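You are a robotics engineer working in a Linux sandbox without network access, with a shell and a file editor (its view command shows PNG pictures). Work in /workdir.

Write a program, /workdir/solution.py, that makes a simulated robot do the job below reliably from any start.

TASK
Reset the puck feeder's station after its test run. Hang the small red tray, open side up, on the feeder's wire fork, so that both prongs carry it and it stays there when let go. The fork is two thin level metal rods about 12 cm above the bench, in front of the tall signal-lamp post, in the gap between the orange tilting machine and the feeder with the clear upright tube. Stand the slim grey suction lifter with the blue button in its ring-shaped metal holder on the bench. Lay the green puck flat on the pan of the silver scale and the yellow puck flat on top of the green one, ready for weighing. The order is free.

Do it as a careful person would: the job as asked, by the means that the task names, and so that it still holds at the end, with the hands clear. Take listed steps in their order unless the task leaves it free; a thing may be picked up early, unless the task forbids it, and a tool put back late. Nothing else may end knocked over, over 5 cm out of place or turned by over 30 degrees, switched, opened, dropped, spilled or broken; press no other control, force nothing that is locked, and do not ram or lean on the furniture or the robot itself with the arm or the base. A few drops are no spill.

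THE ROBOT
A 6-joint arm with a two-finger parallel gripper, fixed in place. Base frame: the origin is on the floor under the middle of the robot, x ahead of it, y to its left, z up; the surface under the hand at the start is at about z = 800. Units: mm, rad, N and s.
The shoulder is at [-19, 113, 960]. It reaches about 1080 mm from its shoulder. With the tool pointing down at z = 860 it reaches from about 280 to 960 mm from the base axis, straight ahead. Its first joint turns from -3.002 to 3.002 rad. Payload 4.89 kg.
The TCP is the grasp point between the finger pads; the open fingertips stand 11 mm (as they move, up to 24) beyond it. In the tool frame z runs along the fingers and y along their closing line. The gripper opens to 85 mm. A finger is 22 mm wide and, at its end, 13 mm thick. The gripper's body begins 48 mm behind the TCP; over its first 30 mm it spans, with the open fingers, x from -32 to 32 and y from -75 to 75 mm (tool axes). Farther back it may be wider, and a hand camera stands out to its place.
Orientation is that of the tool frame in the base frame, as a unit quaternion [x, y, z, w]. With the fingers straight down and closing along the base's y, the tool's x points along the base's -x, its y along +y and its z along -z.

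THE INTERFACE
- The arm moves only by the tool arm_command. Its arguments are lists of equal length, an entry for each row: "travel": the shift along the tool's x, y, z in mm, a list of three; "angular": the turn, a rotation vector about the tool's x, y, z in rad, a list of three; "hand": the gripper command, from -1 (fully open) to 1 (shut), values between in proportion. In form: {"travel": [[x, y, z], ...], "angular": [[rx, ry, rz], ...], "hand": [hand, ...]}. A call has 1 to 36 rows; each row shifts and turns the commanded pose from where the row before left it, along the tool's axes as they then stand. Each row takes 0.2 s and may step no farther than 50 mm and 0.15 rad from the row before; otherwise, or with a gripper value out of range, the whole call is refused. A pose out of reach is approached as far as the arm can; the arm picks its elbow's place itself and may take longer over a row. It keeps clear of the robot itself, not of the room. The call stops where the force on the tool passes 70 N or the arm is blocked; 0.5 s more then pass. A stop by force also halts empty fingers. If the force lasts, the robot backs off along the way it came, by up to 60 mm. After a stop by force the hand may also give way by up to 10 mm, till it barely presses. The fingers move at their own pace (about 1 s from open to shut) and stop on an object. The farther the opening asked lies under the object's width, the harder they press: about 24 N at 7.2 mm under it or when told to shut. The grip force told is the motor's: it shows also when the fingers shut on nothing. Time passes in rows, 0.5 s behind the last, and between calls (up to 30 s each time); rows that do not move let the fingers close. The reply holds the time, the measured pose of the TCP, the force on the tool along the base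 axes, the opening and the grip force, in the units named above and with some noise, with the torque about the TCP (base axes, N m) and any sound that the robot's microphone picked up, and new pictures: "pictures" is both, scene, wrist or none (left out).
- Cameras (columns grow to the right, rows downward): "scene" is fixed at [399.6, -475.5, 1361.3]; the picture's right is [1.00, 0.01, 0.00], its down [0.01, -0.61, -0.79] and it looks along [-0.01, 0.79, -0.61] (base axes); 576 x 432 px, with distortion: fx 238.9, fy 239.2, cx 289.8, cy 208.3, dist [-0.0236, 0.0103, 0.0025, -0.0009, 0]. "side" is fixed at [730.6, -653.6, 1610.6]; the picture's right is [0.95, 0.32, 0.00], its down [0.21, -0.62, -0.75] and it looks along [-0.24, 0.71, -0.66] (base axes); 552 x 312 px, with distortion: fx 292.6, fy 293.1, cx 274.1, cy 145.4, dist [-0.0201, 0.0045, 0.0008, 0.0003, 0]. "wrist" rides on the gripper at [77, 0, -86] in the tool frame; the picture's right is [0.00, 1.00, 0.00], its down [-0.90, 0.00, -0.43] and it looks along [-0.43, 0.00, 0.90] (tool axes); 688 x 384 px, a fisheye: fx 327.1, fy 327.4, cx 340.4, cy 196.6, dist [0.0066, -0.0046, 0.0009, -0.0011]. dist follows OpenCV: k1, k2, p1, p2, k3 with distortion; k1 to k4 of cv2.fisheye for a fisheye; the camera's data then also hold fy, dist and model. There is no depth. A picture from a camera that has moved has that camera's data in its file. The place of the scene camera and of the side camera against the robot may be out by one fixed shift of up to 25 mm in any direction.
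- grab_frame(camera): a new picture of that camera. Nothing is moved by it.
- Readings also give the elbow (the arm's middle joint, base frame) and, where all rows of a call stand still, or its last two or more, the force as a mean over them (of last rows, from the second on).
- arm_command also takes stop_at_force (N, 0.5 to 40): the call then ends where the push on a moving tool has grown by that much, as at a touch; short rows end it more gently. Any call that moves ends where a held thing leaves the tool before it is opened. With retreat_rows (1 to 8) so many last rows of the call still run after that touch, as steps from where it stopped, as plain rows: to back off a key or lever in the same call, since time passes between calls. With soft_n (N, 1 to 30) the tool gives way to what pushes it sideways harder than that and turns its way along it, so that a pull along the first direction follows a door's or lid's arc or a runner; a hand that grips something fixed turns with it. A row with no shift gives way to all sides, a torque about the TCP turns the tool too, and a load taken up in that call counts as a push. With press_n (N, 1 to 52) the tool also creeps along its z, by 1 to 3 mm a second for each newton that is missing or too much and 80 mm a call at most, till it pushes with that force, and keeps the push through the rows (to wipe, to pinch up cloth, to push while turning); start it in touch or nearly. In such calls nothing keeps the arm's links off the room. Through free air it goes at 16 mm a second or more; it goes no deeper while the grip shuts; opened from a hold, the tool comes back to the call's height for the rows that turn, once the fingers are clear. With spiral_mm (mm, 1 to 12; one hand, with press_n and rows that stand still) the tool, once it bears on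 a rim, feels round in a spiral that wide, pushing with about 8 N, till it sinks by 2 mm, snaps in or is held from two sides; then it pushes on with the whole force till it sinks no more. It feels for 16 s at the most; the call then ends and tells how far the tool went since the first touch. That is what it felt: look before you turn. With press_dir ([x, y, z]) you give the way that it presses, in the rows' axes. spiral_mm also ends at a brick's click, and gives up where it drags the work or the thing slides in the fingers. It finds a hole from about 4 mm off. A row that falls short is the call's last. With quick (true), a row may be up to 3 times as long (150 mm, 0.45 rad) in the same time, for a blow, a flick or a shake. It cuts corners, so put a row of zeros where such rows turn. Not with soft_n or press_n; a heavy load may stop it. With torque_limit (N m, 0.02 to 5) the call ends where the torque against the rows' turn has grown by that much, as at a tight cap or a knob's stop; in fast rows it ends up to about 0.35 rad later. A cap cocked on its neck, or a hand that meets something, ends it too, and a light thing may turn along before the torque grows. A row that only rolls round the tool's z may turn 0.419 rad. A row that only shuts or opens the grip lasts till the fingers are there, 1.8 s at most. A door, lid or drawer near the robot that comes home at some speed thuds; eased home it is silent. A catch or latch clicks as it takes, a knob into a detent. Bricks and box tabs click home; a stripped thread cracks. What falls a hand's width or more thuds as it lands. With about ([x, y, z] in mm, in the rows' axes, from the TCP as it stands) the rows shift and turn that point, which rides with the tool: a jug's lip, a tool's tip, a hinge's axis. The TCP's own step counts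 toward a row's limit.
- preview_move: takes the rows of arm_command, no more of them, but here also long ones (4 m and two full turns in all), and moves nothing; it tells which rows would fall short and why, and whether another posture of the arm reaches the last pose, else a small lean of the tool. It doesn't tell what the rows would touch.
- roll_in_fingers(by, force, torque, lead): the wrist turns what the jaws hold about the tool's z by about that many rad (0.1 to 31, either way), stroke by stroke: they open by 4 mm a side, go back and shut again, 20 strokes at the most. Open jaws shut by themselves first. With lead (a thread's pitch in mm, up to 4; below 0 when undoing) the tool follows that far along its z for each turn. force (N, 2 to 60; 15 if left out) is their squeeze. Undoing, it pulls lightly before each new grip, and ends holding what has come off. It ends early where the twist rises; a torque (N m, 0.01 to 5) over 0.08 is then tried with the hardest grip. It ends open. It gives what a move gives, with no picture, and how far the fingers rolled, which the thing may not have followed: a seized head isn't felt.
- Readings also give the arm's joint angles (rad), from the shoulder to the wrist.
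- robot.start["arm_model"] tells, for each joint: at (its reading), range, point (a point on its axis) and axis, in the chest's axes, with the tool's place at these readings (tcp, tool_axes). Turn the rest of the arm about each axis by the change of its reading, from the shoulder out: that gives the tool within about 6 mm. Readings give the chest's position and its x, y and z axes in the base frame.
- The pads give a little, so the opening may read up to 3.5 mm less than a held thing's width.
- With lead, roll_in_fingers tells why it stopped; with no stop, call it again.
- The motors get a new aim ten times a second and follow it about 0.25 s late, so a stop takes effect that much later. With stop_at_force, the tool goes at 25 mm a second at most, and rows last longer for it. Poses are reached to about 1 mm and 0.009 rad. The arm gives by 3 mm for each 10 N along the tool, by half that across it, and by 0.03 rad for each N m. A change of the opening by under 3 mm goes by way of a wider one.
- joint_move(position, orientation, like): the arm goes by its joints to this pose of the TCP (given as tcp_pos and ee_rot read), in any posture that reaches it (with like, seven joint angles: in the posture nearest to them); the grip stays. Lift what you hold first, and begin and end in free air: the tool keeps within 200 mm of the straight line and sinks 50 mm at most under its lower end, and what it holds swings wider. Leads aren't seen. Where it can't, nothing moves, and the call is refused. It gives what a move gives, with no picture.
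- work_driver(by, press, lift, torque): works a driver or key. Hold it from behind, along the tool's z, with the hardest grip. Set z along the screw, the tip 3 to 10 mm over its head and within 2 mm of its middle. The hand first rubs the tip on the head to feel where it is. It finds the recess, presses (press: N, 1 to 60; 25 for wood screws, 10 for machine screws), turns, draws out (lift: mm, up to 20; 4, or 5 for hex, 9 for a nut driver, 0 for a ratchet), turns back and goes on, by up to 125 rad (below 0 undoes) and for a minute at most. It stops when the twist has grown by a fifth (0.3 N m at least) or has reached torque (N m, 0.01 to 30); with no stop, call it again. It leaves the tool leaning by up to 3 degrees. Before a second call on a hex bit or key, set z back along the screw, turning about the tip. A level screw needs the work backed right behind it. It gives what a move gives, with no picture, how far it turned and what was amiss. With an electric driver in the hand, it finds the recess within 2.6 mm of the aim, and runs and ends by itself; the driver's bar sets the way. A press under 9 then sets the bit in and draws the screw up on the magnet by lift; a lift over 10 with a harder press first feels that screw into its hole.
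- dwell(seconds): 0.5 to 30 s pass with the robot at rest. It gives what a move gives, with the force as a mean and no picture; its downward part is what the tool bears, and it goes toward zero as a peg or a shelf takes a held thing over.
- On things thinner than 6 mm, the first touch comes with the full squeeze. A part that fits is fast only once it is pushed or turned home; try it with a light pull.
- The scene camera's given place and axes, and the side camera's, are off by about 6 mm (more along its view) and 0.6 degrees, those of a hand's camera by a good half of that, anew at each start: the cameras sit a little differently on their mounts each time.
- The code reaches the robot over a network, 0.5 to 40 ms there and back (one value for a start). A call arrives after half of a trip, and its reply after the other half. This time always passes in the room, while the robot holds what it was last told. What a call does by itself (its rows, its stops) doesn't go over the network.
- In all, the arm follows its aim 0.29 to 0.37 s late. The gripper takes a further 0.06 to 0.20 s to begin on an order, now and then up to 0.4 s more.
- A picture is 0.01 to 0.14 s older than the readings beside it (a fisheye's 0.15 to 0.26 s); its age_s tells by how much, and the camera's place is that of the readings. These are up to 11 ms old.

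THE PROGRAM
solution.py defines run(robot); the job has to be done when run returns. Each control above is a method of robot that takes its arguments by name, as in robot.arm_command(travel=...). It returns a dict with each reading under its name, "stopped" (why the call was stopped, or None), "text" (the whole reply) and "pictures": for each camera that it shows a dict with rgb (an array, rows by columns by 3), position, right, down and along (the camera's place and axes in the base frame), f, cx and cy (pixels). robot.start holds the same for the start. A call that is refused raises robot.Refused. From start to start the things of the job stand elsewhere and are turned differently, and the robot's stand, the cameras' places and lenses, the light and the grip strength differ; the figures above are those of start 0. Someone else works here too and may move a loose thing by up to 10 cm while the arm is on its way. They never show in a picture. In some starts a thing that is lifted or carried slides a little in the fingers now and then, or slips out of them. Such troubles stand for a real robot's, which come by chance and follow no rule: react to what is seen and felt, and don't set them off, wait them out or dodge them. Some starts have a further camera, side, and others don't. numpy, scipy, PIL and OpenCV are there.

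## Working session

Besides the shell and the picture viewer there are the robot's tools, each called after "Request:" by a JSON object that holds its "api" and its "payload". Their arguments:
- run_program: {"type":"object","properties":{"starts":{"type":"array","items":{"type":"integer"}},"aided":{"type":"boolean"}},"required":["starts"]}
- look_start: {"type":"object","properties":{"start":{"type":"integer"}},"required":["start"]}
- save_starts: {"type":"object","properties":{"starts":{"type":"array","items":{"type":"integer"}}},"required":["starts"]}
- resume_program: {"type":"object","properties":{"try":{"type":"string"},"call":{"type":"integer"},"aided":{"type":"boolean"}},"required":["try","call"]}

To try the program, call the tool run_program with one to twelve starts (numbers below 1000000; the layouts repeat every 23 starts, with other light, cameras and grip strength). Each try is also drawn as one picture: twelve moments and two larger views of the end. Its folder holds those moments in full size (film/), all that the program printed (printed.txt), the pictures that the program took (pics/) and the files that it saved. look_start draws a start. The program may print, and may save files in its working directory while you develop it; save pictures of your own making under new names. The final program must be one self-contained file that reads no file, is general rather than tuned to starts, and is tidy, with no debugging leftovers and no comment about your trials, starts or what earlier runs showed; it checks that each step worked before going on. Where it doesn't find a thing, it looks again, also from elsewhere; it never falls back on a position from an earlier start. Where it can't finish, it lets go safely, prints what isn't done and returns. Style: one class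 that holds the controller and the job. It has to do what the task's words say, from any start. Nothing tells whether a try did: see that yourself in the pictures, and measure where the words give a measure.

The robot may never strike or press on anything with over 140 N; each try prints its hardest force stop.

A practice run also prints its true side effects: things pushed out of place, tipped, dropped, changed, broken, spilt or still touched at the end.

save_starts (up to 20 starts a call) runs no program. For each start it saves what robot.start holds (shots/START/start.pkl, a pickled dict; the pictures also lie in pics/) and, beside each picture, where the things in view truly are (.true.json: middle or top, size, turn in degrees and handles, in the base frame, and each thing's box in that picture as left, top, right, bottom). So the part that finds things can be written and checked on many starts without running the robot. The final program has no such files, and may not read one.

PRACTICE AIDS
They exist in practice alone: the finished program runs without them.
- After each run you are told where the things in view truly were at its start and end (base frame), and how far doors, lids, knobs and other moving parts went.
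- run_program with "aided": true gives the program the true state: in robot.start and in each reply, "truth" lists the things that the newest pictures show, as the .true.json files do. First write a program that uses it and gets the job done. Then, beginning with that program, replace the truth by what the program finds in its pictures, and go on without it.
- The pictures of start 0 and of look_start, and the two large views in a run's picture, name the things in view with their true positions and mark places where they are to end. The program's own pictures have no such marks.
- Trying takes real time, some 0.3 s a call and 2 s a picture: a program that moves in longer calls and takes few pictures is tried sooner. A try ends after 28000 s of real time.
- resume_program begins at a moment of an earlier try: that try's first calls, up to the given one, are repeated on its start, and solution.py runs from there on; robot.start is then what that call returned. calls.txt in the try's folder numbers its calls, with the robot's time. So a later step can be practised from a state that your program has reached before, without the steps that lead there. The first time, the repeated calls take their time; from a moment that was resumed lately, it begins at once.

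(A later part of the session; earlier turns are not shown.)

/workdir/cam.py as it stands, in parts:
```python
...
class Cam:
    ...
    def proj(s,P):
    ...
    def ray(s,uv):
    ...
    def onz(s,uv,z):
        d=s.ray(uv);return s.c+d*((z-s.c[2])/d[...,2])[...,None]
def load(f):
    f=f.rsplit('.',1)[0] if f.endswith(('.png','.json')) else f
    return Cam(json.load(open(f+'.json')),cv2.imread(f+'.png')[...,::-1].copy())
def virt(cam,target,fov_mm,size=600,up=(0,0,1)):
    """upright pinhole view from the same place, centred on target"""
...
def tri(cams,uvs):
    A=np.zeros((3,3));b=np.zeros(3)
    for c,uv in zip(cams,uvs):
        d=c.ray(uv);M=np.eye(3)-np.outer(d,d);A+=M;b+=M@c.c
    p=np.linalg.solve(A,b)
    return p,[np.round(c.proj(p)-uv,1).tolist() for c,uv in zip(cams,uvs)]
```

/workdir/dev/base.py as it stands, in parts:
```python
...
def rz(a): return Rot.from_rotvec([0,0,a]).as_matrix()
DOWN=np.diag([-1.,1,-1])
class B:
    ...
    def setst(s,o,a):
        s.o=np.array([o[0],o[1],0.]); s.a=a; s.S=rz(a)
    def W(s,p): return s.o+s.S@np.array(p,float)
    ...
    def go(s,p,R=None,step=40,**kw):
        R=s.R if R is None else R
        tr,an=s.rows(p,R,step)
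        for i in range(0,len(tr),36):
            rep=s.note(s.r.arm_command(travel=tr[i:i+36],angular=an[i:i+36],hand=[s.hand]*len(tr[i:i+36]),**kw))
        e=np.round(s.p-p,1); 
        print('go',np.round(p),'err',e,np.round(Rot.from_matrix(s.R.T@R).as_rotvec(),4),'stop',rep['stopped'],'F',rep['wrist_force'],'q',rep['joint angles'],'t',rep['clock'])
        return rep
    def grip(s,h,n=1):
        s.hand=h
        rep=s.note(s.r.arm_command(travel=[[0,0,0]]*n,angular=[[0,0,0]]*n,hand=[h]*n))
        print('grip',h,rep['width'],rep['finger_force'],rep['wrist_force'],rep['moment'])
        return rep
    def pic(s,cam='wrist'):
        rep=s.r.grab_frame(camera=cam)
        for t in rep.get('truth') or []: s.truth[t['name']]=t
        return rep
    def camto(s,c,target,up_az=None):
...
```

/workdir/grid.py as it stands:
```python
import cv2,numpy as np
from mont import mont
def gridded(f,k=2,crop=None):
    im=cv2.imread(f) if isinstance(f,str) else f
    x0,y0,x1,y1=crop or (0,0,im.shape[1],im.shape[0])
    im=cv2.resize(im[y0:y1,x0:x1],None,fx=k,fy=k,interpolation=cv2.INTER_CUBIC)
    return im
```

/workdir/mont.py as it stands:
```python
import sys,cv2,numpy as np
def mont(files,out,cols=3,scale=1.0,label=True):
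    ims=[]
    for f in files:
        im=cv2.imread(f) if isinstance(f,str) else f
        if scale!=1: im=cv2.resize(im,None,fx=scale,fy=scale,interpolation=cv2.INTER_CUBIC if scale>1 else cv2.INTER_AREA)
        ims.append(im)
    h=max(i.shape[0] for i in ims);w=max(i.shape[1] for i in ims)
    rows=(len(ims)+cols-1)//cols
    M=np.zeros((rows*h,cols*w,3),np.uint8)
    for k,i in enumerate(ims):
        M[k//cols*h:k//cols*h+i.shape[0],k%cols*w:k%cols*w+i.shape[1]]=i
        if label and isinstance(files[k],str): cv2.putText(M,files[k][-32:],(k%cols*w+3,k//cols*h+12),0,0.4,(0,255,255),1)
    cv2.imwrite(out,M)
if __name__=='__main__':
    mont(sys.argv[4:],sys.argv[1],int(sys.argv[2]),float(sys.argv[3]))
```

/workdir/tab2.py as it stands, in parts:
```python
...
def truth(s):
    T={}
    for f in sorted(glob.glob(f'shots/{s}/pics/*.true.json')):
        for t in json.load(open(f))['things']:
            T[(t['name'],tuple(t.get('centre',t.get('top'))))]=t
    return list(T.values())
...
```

View /tmp/m.png

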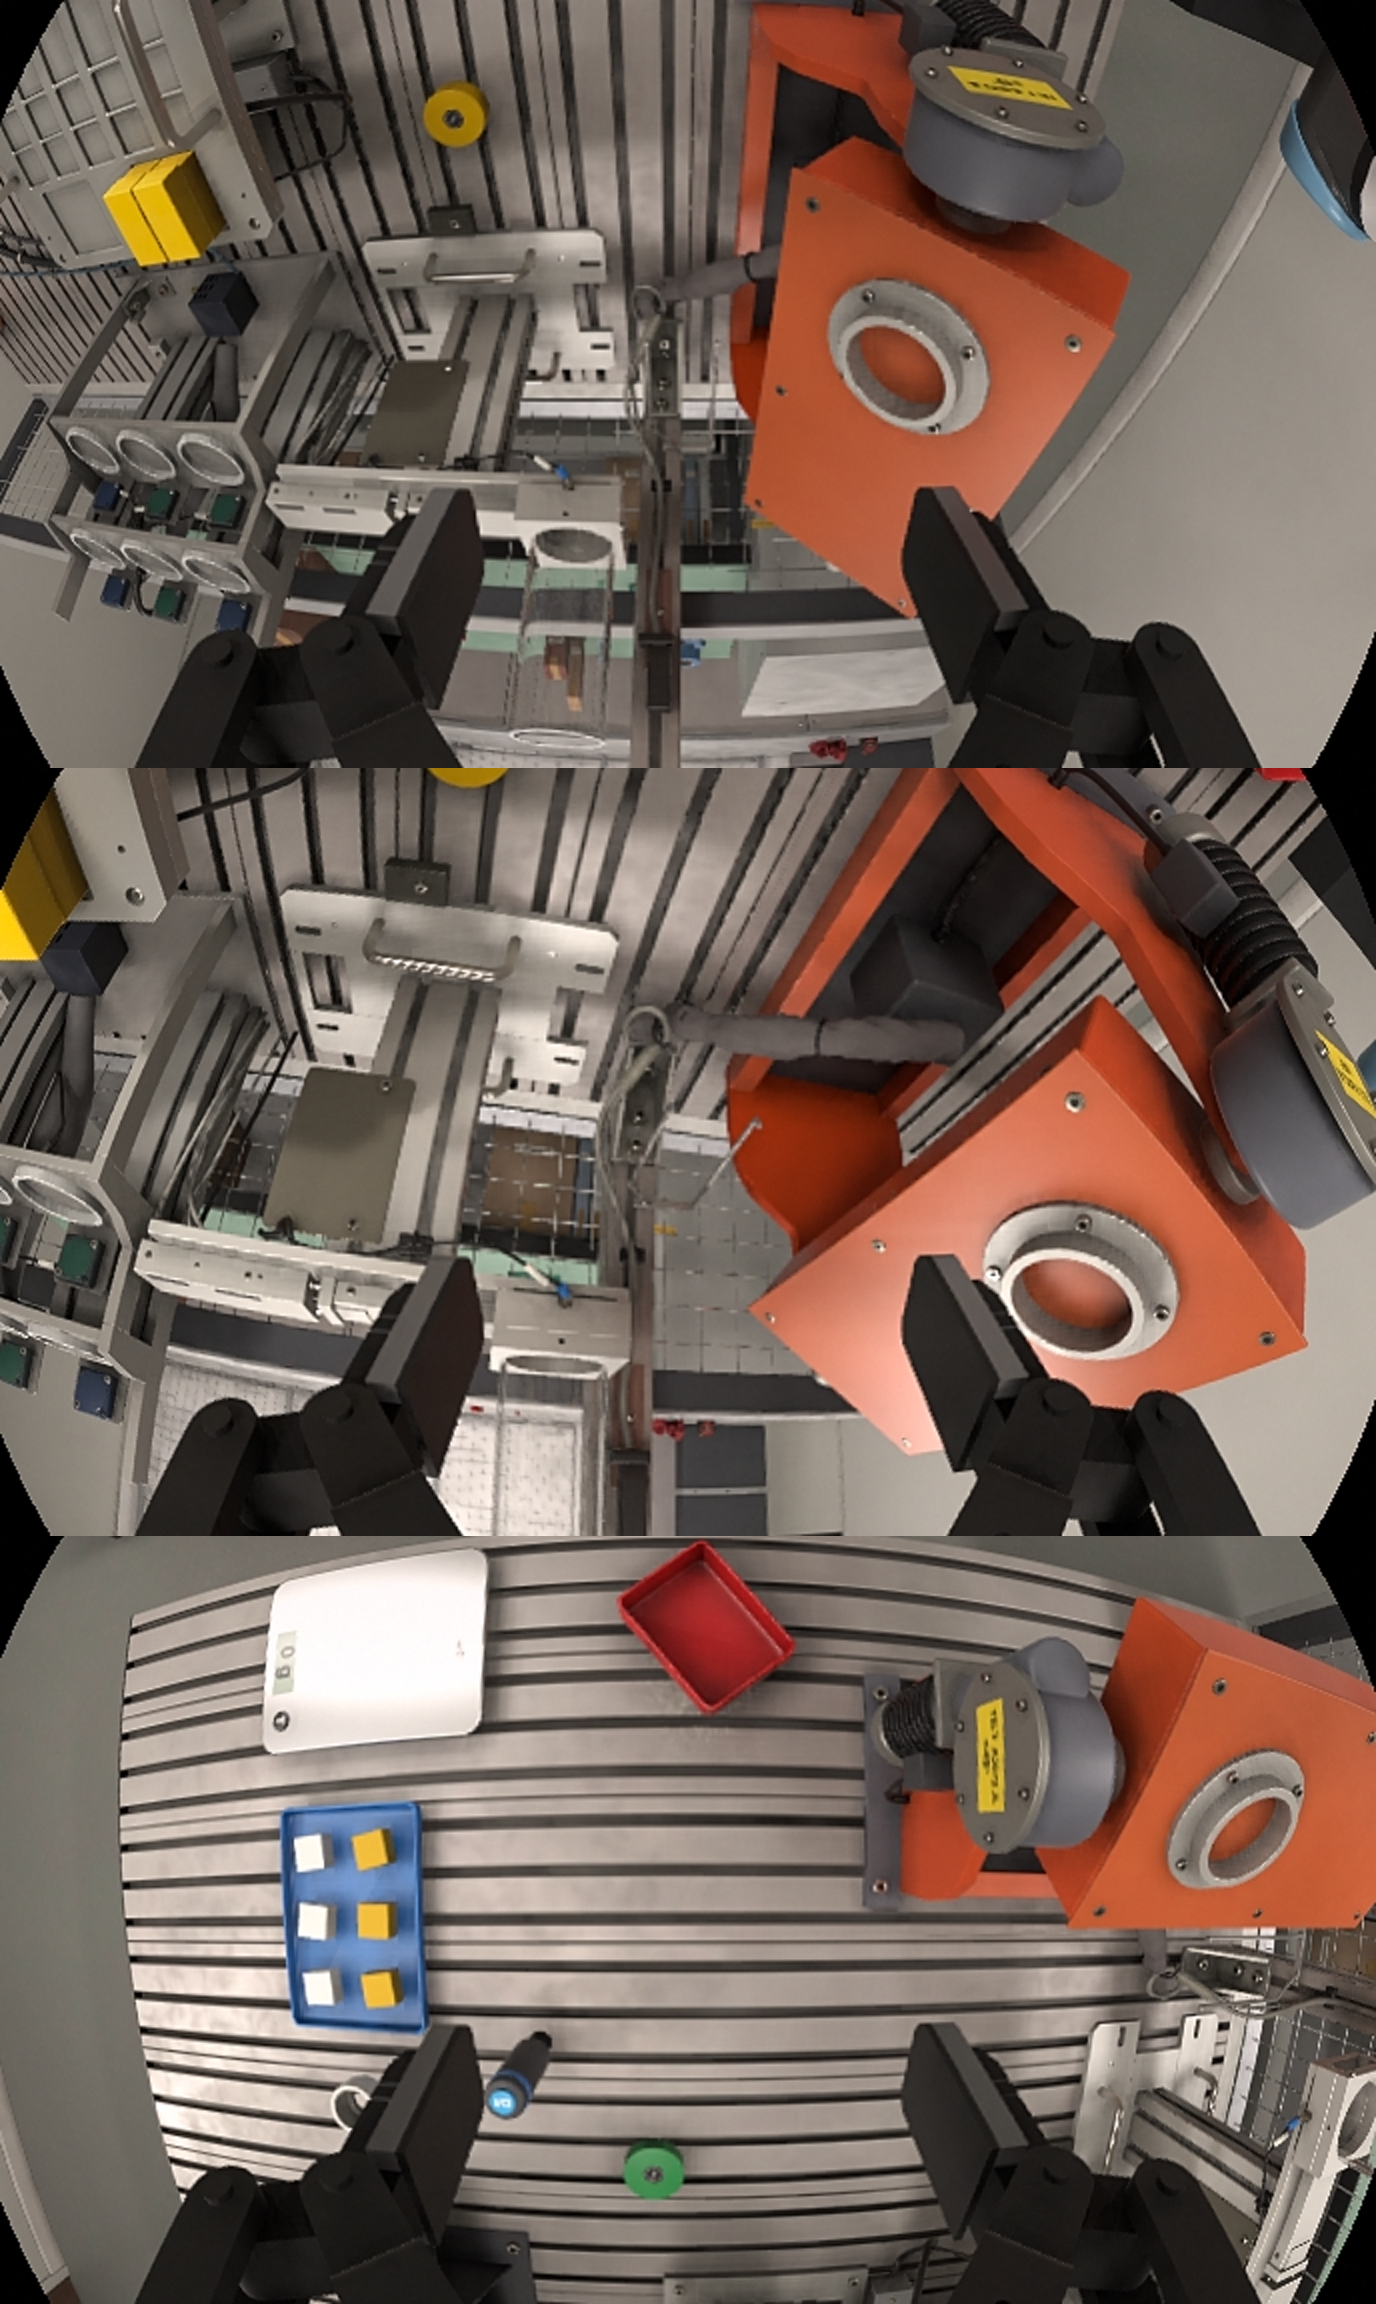

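```bash
cd /workdir; python3 - <<'E'
from cam import *
C=[load(f'runs/004_start0/pics/{n}_wrist.png') for n in('011','021','003')]
def t(name,*pts):
    cs=[];uv=[]
    for i,p in enumerate(pts):
        if p is None: continue
        cs.append(C[i]);uv.append((np.array([p[0],p[1]-768*i])-0.5)/2)
    p,e=tri(cs,uv);print(name,np.round(p-[611,505,0]),e)
t('plate near low',(793,171),(1078,1048),(1070,1927))
t('plate near high',(1115,335),(1306,1345),(1203,1647))
t('plate far low',(747,505),(749,1308),None)
t('plate far high',(912,618),(912,1453),None)
t('box near low under',(856,138),(1100,996),None)
t('box near high under',(1128,273),(1305,1250),(1140,1598))
t('screw nl',(812,205),(1074,1101),(1099,1911))
t('screw nh',(1073,343),(1266,1339),(1219,1686))
t('screw ml',(781,390),(878,1246),(1259,1917))
t('screw fl',(759,503),(769,1318),(1357,1917))
t('flange s1',(868,297),(1084,1224),(1182,1865))
t('flange s2',(968,353),(1162,1314),(1232,1778))
t('flange s3',(934,428),(993,1275),(1298,1792))
t('motor s',(932,72),(1298,990),(989,1838))
t('motor s2',(1082,127),None,(987,1677))
t('feeder head front top L',(624,522),(630,1357),None)
t('feeder head front top R',(514,518),(492,1350),None)
t('feeder head front bottom L',(618,486),(626,1290),None)
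t('sensor blue',(560,472),(562,1290),(1296,2123))
t('base plate corner',(603,233),(617,935),(1095,2024))
t('clamp screw',(455,224),(421,887),None)
t('table screw',(254,224),(135,896),None)
t('cable loop',(648,300),(645,1026),(1160,1984))
t('bracket screw',(662,402),(638,1148),(1257,1977))
t('fork tip L',(717,341),(757,1124),None)
print('base corner',C[2].onz(np.array([866,1907-1536])/2,810)-[611,505,0],C[2].onz(np.array([866,1676-1536])/2,810)-[611,505,0])
print('bench corner',C[2].onz(np.array([132,1615-1536])/2,800)-[611,505,0])
E
```

```text
plate near low [ -55. -291. 1023.] [[0.2, -2.3], [-1.3, 2.0], [0.6, -0.1]]
plate near high [-182. -293. 1132.] [[0.8, -2.5], [-0.1, -0.6], [2.9, 0.6]]
plate far low [ -58.   21. 1023.] [[0.9, -1.2], [-1.2, 1.2]]
plate far high [-180.   10. 1134.] [[1.0, -1.4], [-1.2, 1.3]]
box near low under [ -97. -288.  980.] [[0.2, -0.9], [-0.6, 1.0]]
box near high under [-215. -292. 1088.] [[1.1, -1.4], [-1.1, 1.0], [0.1, 0.5]]
screw nl [ -65. -277. 1032.] [[0.1, -1.8], [-0.1, -0.2], [1.6, 0.1]]
screw nh [-170. -278. 1124.] [[0.4, -1.6], [-0.2, -0.1], [1.5, 0.3]]
screw ml [ -64. -140. 1034.] [[-0.4, -1.2], [-0.0, 0.3], [0.8, -0.3]]
screw fl [ -64.   -2. 1034.] [[0.4, -1.6], [-0.1, -0.1], [1.4, 0.5]]
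flange s1 [ -93. -246. 1064.] [[0.1, -1.6], [-0.1, -0.1], [1.4, 0.1]]
flange s2 [-135. -247. 1101.] [[0.3, -1.7], [-0.0, -0.3], [1.7, 0.4]]
flange s3 [-153. -128. 1050.] [[-9.9, -4.4], [1.2, 8.2], [-2.1, -8.7]]
motor s [-103. -358. 1038.] [[-4.9, -5.5], [-3.1, 12.2], [-4.0, -3.1]]
motor s2 [-176. -354. 1056.] [[-0.5, -8.5], [7.9, -1.1]]
feeder head front top L [  39.  -37. 1074.] [[-0.0, 0.0], [0.0, -0.0]]
feeder head front top R [ 117.  -49. 1080.] [[-0.0, 0.0], [0.0, -0.0]]
feeder head front bottom L [  44.  -29. 1035.] [[1.7, -2.1], [-2.4, 2.4]]
sensor blue [  84.  -60. 1045.] [[1.4, -0.8], [-0.7, 0.0], [0.4, 1.0]]
base plate corner [ 73. -95. 803.] [[0.2, -1.7], [0.1, -0.7], [2.0, 0.4]]
clamp screw [ 208. -118.  818.] [[0.3, -0.5], [-0.5, 0.6]]
table screw [ 275. -251.  992.] [[0.5, -0.1], [-0.9, 0.2]]
cable loop [ 33. -23. 818.] [[0.1, -1.7], [0.7, -1.4], [2.5, 0.7]]
bracket screw [ 17.  61. 879.] [[1.2, -1.4], [-0.3, -0.5], [1.4, 1.2]]
fork tip L [-30. -76. 930.] [[0.1, -0.2], [-0.2, 0.2]]
base corner [ -40.30972167 -349.23825082  810.        ] [-230.74714819 -349.58139151  810.        ]
bench corner [ -371.62792707 -1107.10048843   800.        ]
```

```bash
cd /workdir; cat > dev/e2.py <<'E'
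def run(robot):
    b=B(robot)
    h=b.truth['lifter holder']; a=np.radians(h['yaw'])
    b.setst(np.array(h['top'])-rz(a)@np.array([124,-775,0]),a)
    b.go(b.p+[0,0,40])
    def view(c,t,az=None):
        p,R=b.camto(b.W(c),b.W(t),None if az is None else np.radians(az)+a)
        b.go(p,R); b.r.dwell(seconds=0.5); r=b.pic(); return r
    b.go([400,0,1250],DOWN)
    b.go([400,-230,1100],DOWN); b.pic('scene')
    b.go([400,-230,1100],rz(np.pi/2)@DOWN); b.pic('scene')
    b.grip(0.7); b.pic('scene'); b.pic('wrist'); b.grip(1); b.pic('scene'); b.pic('wrist'); b.grip(-1)
    b.go([400,-230,1100],DOWN)
    view([-130,-640,980],[100,-680,870],0)
    view([-60,-800,1000],[124,-775,870],0)
    view([40,-775,1080],[124,-775,870],0)
    view([0,-650,1250],[250,-650,900],0)
    view([0,-400,1250],[250,-400,900],0)
    view([0,-450,1050],[280,-400,900],0)
    view([-50,-600,1100],[280,-500,900],0)
    view([-265,-560,1050],[-265,-478,800],90)
    view([-265,-660,950],[-265,-478,800],90)
    view([-100,-650,1100],[-137,-350,950],90)
    view([60,-500,1100],[0,0,925],90)
    view([60,-330,1000],[0,0,925],90)
    view([60,-250,980],[20,0,900],90)
    view([50,-230,1040],[20,-50,900],90)
    view([140,-280,1040],[20,-50,900],110)
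    view([60,-500,1100],[0,0,925],90)
E
cat dev/base.py dev/e2.py > solution.py
```

```text
(no output)
```

Request:
{"api": "run_program", "payload": {"starts": [0], "aided": true}}

```text
start 0: the program ran to its end; ended at 62 s after 62 calls; force stops 0; side effects: none; picture: runs/005_start0/film.png
truly, at the start (base frame, mm): catch tray middle [346.0, 27.0, 817.0], turned -52.0 degrees; tray fork under the feeder outlet top [611.0, 505.0, 925.0], turned 0.0 degrees; suction lifter middle [689.0, -114.0, 864.0], turned 88.0 degrees; lifter holder top [735.0, -270.0, 842.0], turned 0.0 degrees; puck middle [806.0, -17.0, 810.0], turned 162.0 degrees; bench scale pan top [345.0, -245.0, 818.0], turned 0.0 degrees; puck middle [799.0, 279.0, 810.0], turned 55.0 degrees; orange cradle middle [474.0, 369.0, 1057.0], turned to 41.0 degrees (shut -45.0, open 45.0)
truly, at the end (base frame, mm): catch tray middle [346.0, 27.0, 817.0], turned -52.0 degrees; tray fork under the feeder outlet top [611.0, 505.0, 925.0], turned 0.0 degrees; suction lifter middle [689.0, -114.0, 864.0], turned 88.0 degrees; lifter holder top [735.0, -270.0, 842.0], turned 0.0 degrees; puck middle [806.0, -17.0, 810.0], turned 162.0 degrees; bench scale pan top [345.0, -245.0, 818.0], turned 0.0 degrees; puck middle [799.0, 279.0, 810.0], turned 55.0 degrees; lifter button middle [689.0, -114.0, 931.0], slid to -0.0 (shut 0.0, open 2.0); box middle [930.0, 223.0, 1016.0], turned 1.0 degrees; box middle [932.0, 225.0, 996.0], turned 1.0 degrees; orange cradle middle [474.0, 369.0, 1057.0], turned to 41.0 degrees (shut -45.0, open 45.0); box middle [962.0, 223.0, 1016.0], turned 0.0 degrees; box middle [963.0, 225.0, 996.0], turned 1.0 degrees; box middle [966.0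, 20.0, 996.0], turned 1.0 degrees; pocket tray middle [1006.0, 122.0, 1009.0], turned 1.0 degrees; box middle [1009.0, 21.0, 996.0], turned 0.0 degrees
truly, parts that move: orange cradle turns from -45 (shut) to 45 (open) degrees: 41 at the start, 41 to 41 on the way, 41 at the end; lifter button slides from 0 (shut) to 2 (open) mm: -0 at the start, -0 to -0 on the way, -0 at the end; bench scale tare button slides from 0 (shut) to 2 (open) mm: -0 at the start, -0 to -0 on the way, -0 at the end; pendant feed key slides from 0 (shut) to 2 (open) mm: -0 at the start, -0 to -0 on the way, -0 at the end; scan key slides from 0 (shut) to 2 (open) mm: -0 at the start, -0 to -0 on the way, -0 at the end; clear key slides from 0 (shut) to 2 (open) mm: -0 at the start, -0 to -0 on the way, -0 at the end; mode switch turns from -35 (shut) to 35 (open) degrees: 35 at the start, 35 to 35 on the way, 35 at the end; pusher slides from 0 (shut) to 78 (open) mm: 0 at the start, 0 to 0 on the way, 0 at the end
t 17.3
go [ 594. -152.  962.] err [ 0.1 -0.4  1.1] [-0.0009 -0.0018 -0.0018] stop None F [-0.5, -1.2, 0.7] q [-0.639, 0.091, 0.0, 2.323, 3.056, 1.314, -0.433] t 19.4
go [ 660. -283.  963.] err [ 0.6 -0.   0.4] [ 0.0055  0.0026 -0.0005] stop None F [0.4, -0.5, 0.5] q [-0.805, 0.325, 0.0, 1.838, 2.454, 1.134, -0.815] t 21.9
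go [ 722. -270.  989.] err [-0.4 -1.   0.5] [-0.002  -0.0007 -0.0001] stop None F [-0.7, -0.8, 0.2] q [-0.565, 0.581, 0.0, 1.192, 1.717, 1.607, -0.564] t 24.6
go [ 702. -145. 1179.] err [-1.2  0.7 -1.4] [-0.0081 -0.0021 -0.0013] stop None F [-0.1, -0.2, 0.0] q [-0.452, 0.265, 0.0, 1.23, 1.655, 1.503, -0.443] t 27.5
go [ 702.  105. 1179.] err [1.9 0.9 0.1] [-0.0005  0.0038 -0.006 ] stop None F [0.1, 0.7, 0.4] q [-0.047, 0.251, 0.0, 1.248, 1.677, 1.564, -0.04] t 30.6
go [ 723.   72. 1027.] err [0.3 0.4 2.3] [ 0.0069  0.0018 -0.0019] stop None F [0.0, 0.0, -0.4] q [-0.188, 0.216, 0.0, 1.915, 2.73, 1.314, -0.223] t 33.3
go [ 670.  -67. 1072.] err [-0.2  0.5 -1.3] [ 0.0025  0.0011 -0.0003] stop None F [0.2, 0.3, -1.2] q [-0.52, 0.061, 0.0, 1.911, 2.367, 1.096, -0.6] t 35.8
go [346.  10. 955.] err [ 2.2 -2.1  0.1] [-0.0043 -0.0055  0.0011] stop None F [0.2, 0.2, 0.1] q [-0.34, -0.513, 0.0, 2.45, 1.988, 1.696, -1.916] t 39.9
go [346. -49. 905.] err [-1.9  0.7 -0.5] [-0.002   0.0049 -0.0025] stop None F [-0.1, 0.0, 0.0] q [-0.922, -0.325, 0.0, 2.445, 1.763, 1.307, -2.538] t 42.6
go [ 499.  -32. 1080.] err [-0.5  0.8 -0.6] [ 0.0014 -0.0093  0.0001] stop None F [-0.1, 0.2, 0.4] q [-0.639, 0.007, 0.0, 1.733, 1.234, 1.133, -2.407] t 45.6
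go [ 659.  120. 1094.] err [ 0.1 -0.2 -1.2] [ 0.0064 -0.0017  0.0013] stop None F [-0.3, -0.3, -0.1] q [-0.297, 0.319, 0.0, 1.405, 1.311, 0.876, -2.115] t 48.5
go [ 652.  289. 1007.] err [ 0.4 -0.8  2.4] [-0.0055  0.0034  0.0001] stop None F [0.2, 0.0, -0.5] q [-0.054, 0.412, 0.0, 1.581, 1.686, 0.7, -1.918] t 51.2
go [654. 369. 977.] err [0.3 1.5 0.5] [0.0003 0.0041 0.0023] stop None F [0.3, 0.5, 0.1] q [0.098, 0.485, 0.0, 1.573, 1.962, 0.752, -1.642] t 53.6
go [647. 382. 998.] err [1.1 0.6 0.5] [-0.001   0.0025 -0.0039] stop None F [-1.4, -0.2, -0.1] q [0.22, 0.463, 0.0, 1.433, 1.876, 1.096, -1.435] t 55.9
go [ 701.  326. 1016.] err [ 0.3 -2.   0.3] [ 0.0015 -0.006   0.0008] stop None F [0.0, -0.1, 0.2] q [0.094, 0.618, 0.0, 1.121, 1.44, 1.011, -1.997] t 58.2
go [ 659.  120. 1094.] err [-0.2  0.2 -0.2] [ 0.0034  0.0066 -0.0016] stop None F [-0.3, -1.0, 0.0] q [-0.298, 0.318, 0.0, 1.408, 1.311, 0.869, -2.114] t 61.1
```

```bash
cd /workdir; ls runs/005_start0/pics/*.png | xargs -n1 basename | tr '\n' ' '; python3 - <<'E'
from grid import *
import glob
W=sorted(glob.glob('runs/005_start0/pics/*wrist.png'))[1:]
S=sorted(glob.glob('runs/005_start0/pics/*scene.png'))[1:]
mont([gridded(s,1.5,(140,100,440,400)) for s in S],'/tmp/m2.png',4)
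mont([W[i] for i in (0,1,2,3,4,5,6,7,8,10)],'/tmp/m.png',2,1.0)
E
```

```text
000_scene.png 000_side.png 000_wrist.png 005_scene.png 007_scene.png 009_scene.png 010_wrist.png 012_scene.png 013_wrist.png 019_wrist.png 023_wrist.png 026_wrist.png 030_wrist.png 033_wrist.png 037_wrist.png 040_wrist.png 044_wrist.png 047_wrist.png 051_wrist.png 054_wrist.png 058_wrist.png 061_wrist.png 065_wrist.png 068_wrist.png 072_wrist.png 
```

View /tmp/m.png

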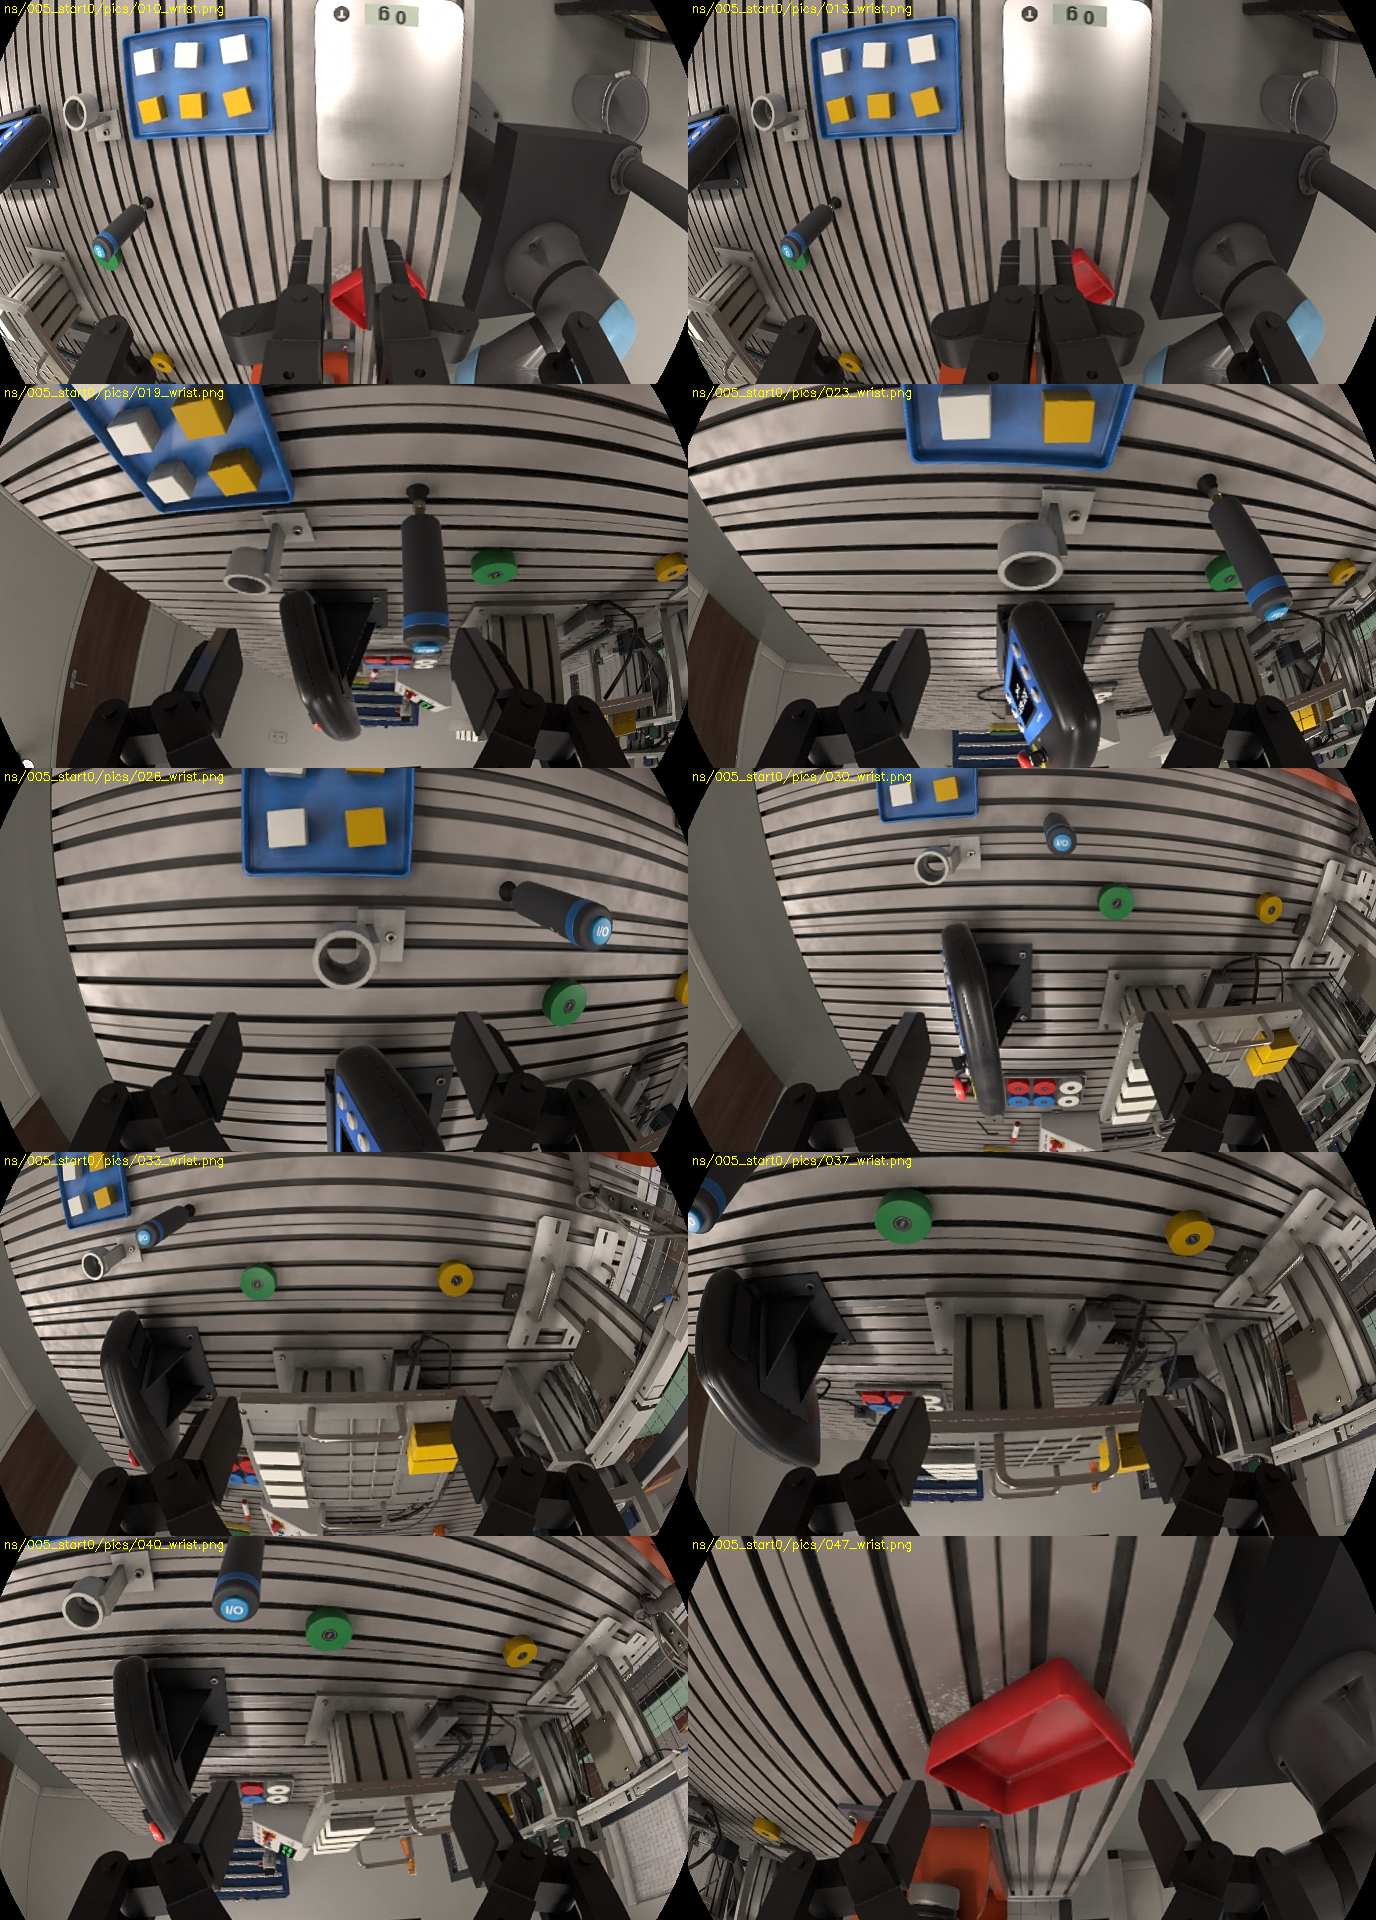

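View /tmp/m2.png

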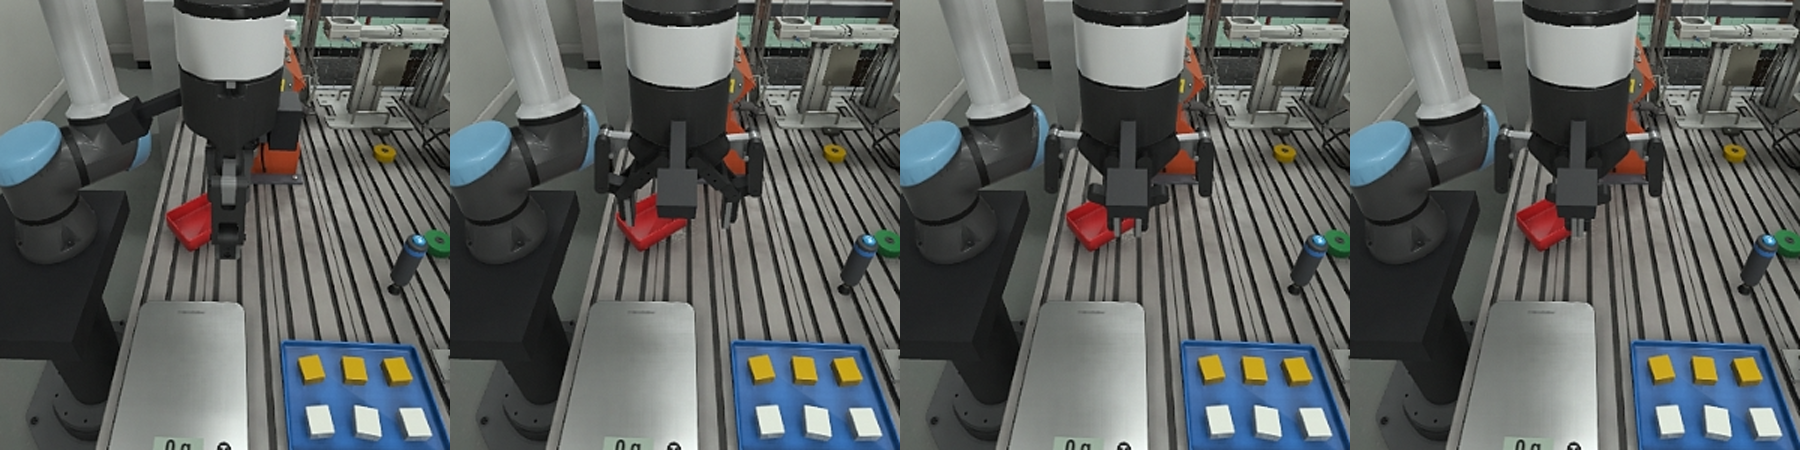

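```bash
cd /workdir; cat > cal.py <<'E'
from cam import *
import glob,time,itertools
from scipy.spatial.transform import Rotation as Rot
from scipy.optimize import least_squares
def feats(c):
    g=cv2.cvtColor(c.rgb,cv2.COLOR_RGB2GRAY)
    m=np.full(g.shape,255,np.uint8);m[215:,60:640]=0;m[215:,250:440]=255
    yy,xx=np.mgrid[:g.shape[0],:g.shape[1]];m[np.hypot(xx-c.cx,yy-c.cy)>340]=0
    k,d=cv2.SIFT_create(contrastThreshold=0.02,enable_precise_upscale=True).detectAndCompute(g,m)
    uv=np.array([p.pt for p in k]);d=np.sqrt(d/d.sum(1,keepdims=True))
    return c.ray(uv)@c.A.T,d
def calibrate(C,verbose=True):
    F=[feats(c) for c in C];M=[]
    for i,j in itertools.combinations(range(len(C)),2):
        b=C[j].c-C[i].c
        if np.linalg.norm(b)<40: continue
        ri,rj=F[i][0]@C[i].A,F[j][0]@C[j].A
        S=F[i][1]@F[j][1].T
        a=S.argmax(1);ok=(S.argmax(0)[a]==np.arange(len(a)));s2=np.partition(S,-2,axis=1)[:,-2];s1=S.max(1)
        ok&=(1-s1)<0.64*(1-s2)
        for p in np.nonzero(ok)[0]:
            u,v=ri[p],rj[a[p]];n=np.cross(u,v);nn=np.linalg.norm(n)
            if nn<0.08: continue
            t1=np.cross(b,v)@n/nn**2;t2=np.cross(b,u)@n/nn**2
            if min(t1,t2)<100 or max(t1,t2)>900 or abs(b@n/nn)>20 or (C[i].c+t1*u)[2]<780: continue
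            M.append((i,j,*F[i][0][p],*F[j][0][a[p]],np.hypot(t1,t2)))
    M=np.array(M);I=M[:,0].astype(int);J=M[:,1].astype(int)
    A=np.array([c.A for c in C]);P=np.array([c.c for c in C])
    def res(x):
        R=Rot.from_rotvec(x[3:]).as_matrix();Pc=P+np.einsum('j,njk->nk',x[:3],A)
        u=np.einsum('nj,njk->nk',M[:,2:5]@R.T,A[I]);v=np.einsum('nj,njk->nk',M[:,5:8]@R.T,A[J])
        n=np.cross(u,v);n/=np.linalg.norm(n,axis=1)[:,None]
        return np.r_[((Pc[J]-Pc[I])*n).sum(1)/M[:,8]*327/0.3,x[:3]/4,x[3:]/0.007]
    x=np.zeros(6)
    for fs in(5,2,1): r=least_squares(res,x,loss='cauchy',f_scale=fs,x_scale=[1,1,1,.003,.003,.003]);x=r.x
    if verbose: print(len(M),'matches; x',np.round(x[:3],2),np.round(np.degrees(x[3:]),3),'med px',np.median(abs(res(x)[:-6]))*.3,'before',np.median(abs(res(x*0)[:-6]))*.3,'sd',np.round(np.sqrt(np.diag(np.linalg.inv(r.jac.T@r.jac)))*[1,1,1,57,57,57],2))
    return x
def apply(c,x):
    c.c=c.c+x[:3]@c.A;c.A=Rot.from_rotvec(x[3:]).as_matrix().T@c.A;return c
if __name__=='__main__':
    W=sorted(glob.glob('runs/005_start0/pics/*wrist.png'))[3:]
    C=[load(w) for w in W];t=time.time();x=calibrate(C);print(time.time()-t)
    np.save('cal0.npy',x)
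    calibrate(C[:8]);calibrate(C[8:]);calibrate(C[::2]);calibrate(C[1::2])
    calibrate([load(w) for w in sorted(glob.glob('runs/004_start0/pics/*wrist.png'))])
E
python3 cal.py
```

```text
2149 matches; x [-3.44  1.7  -2.5 ] [0.022 0.362 0.036] med px 0.39271144043392836 before 0.7179215310553835 sd [0.16 0.21 0.13 0.02 0.01 0.01]
4.38745903968811
503 matches; x [-6.3   2.48 -2.25] [0.102 0.364 0.117] med px 0.40925645349853496 before 0.5757543296988218 sd [0.53 0.48 0.35 0.05 0.03 0.03]
824 matches; x [-4.03  1.96 -3.5 ] [0.033 0.413 0.02 ] med px 0.3806397546491332 before 0.639893508680654 sd [0.41 0.43 0.37 0.02 0.02 0.04]
382 matches; x [-3.35  1.67 -2.56] [0.019 0.38  0.023] med px 0.4210310391276117 before 0.8007428401288268 sd [0.36 0.54 0.39 0.04 0.04 0.03]
507 matches; x [-3.35  1.71 -2.61] [-0.005  0.371  0.023] med px 0.3522913691387751 before 0.7793591653115575 sd [0.37 0.53 0.24 0.03 0.02 0.03]
1062 matches; x [-3.08 -8.36  9.07] [-0.315  0.766 -0.277] med px 0.6966039278011883 before 0.8363736188931317 sd [0.49 0.68 0.88 0.04 0.04 0.05]
```

```bash
cd /workdir; python3 - <<'E'
from cal import *
from mont import mont
x=np.load('cal0.npy')
C={n:apply(load(f'runs/005_start0/pics/{n}_wrist.png'),x) for n in ('019','023','026','030','033','037','040','044','047','051','054','058','061','065','068')}
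O=np.array([611,505,0])
ims=[]
def show(n,t,fov,marks=[]):
    v=virt(C[n],t,fov,560,up=(0,0,1) if n not in('026','044') else (1,0,0));im=v.rgb[...,::-1].copy()
    for m in marks:
        for p in v.proj(m).reshape(-1,2): cv2.circle(im,tuple(np.round(p).astype(int)),1,(0,255,0),-1)
    ims.append(im)
a=np.linspace(0,2*np.pi,24)
def circ(c,r,z): return np.c_[c[0]+r*np.cos(a),c[1]+r*np.sin(a),z+0*a]
show('019',[689,-114,865],160,[[[689,-114,z] for z in range(800,935,10)]])
show('023',[735,-270,850],160,[circ((735,-270),18,842),circ((735,-270),18,880)])
show('026',[735,-270,870],120,[circ((735,-270),18,880)])
show('040',[735,-270,850],160,[circ((735,-270),18,880)])
show('047',[346,27,820],180)
show('044',[346,27,820],180)
show('061',[611,505,925],200,[[[611+sx*30,505+y,925] for sx in(-1,1) for y in (-62,62)]])
show('065',[611,505,925],200,[[[611+sx*30,505+y,925] for sx in(-1,1) for y in (-62,62)]])
show('068',[611,505,925],200,[[[611+sx*30,505+y,925] for sx in(-1,1) for y in (-62,62)]])
mont(ims,'/tmp/m.png',3)
E
```

```text
(no output)
```

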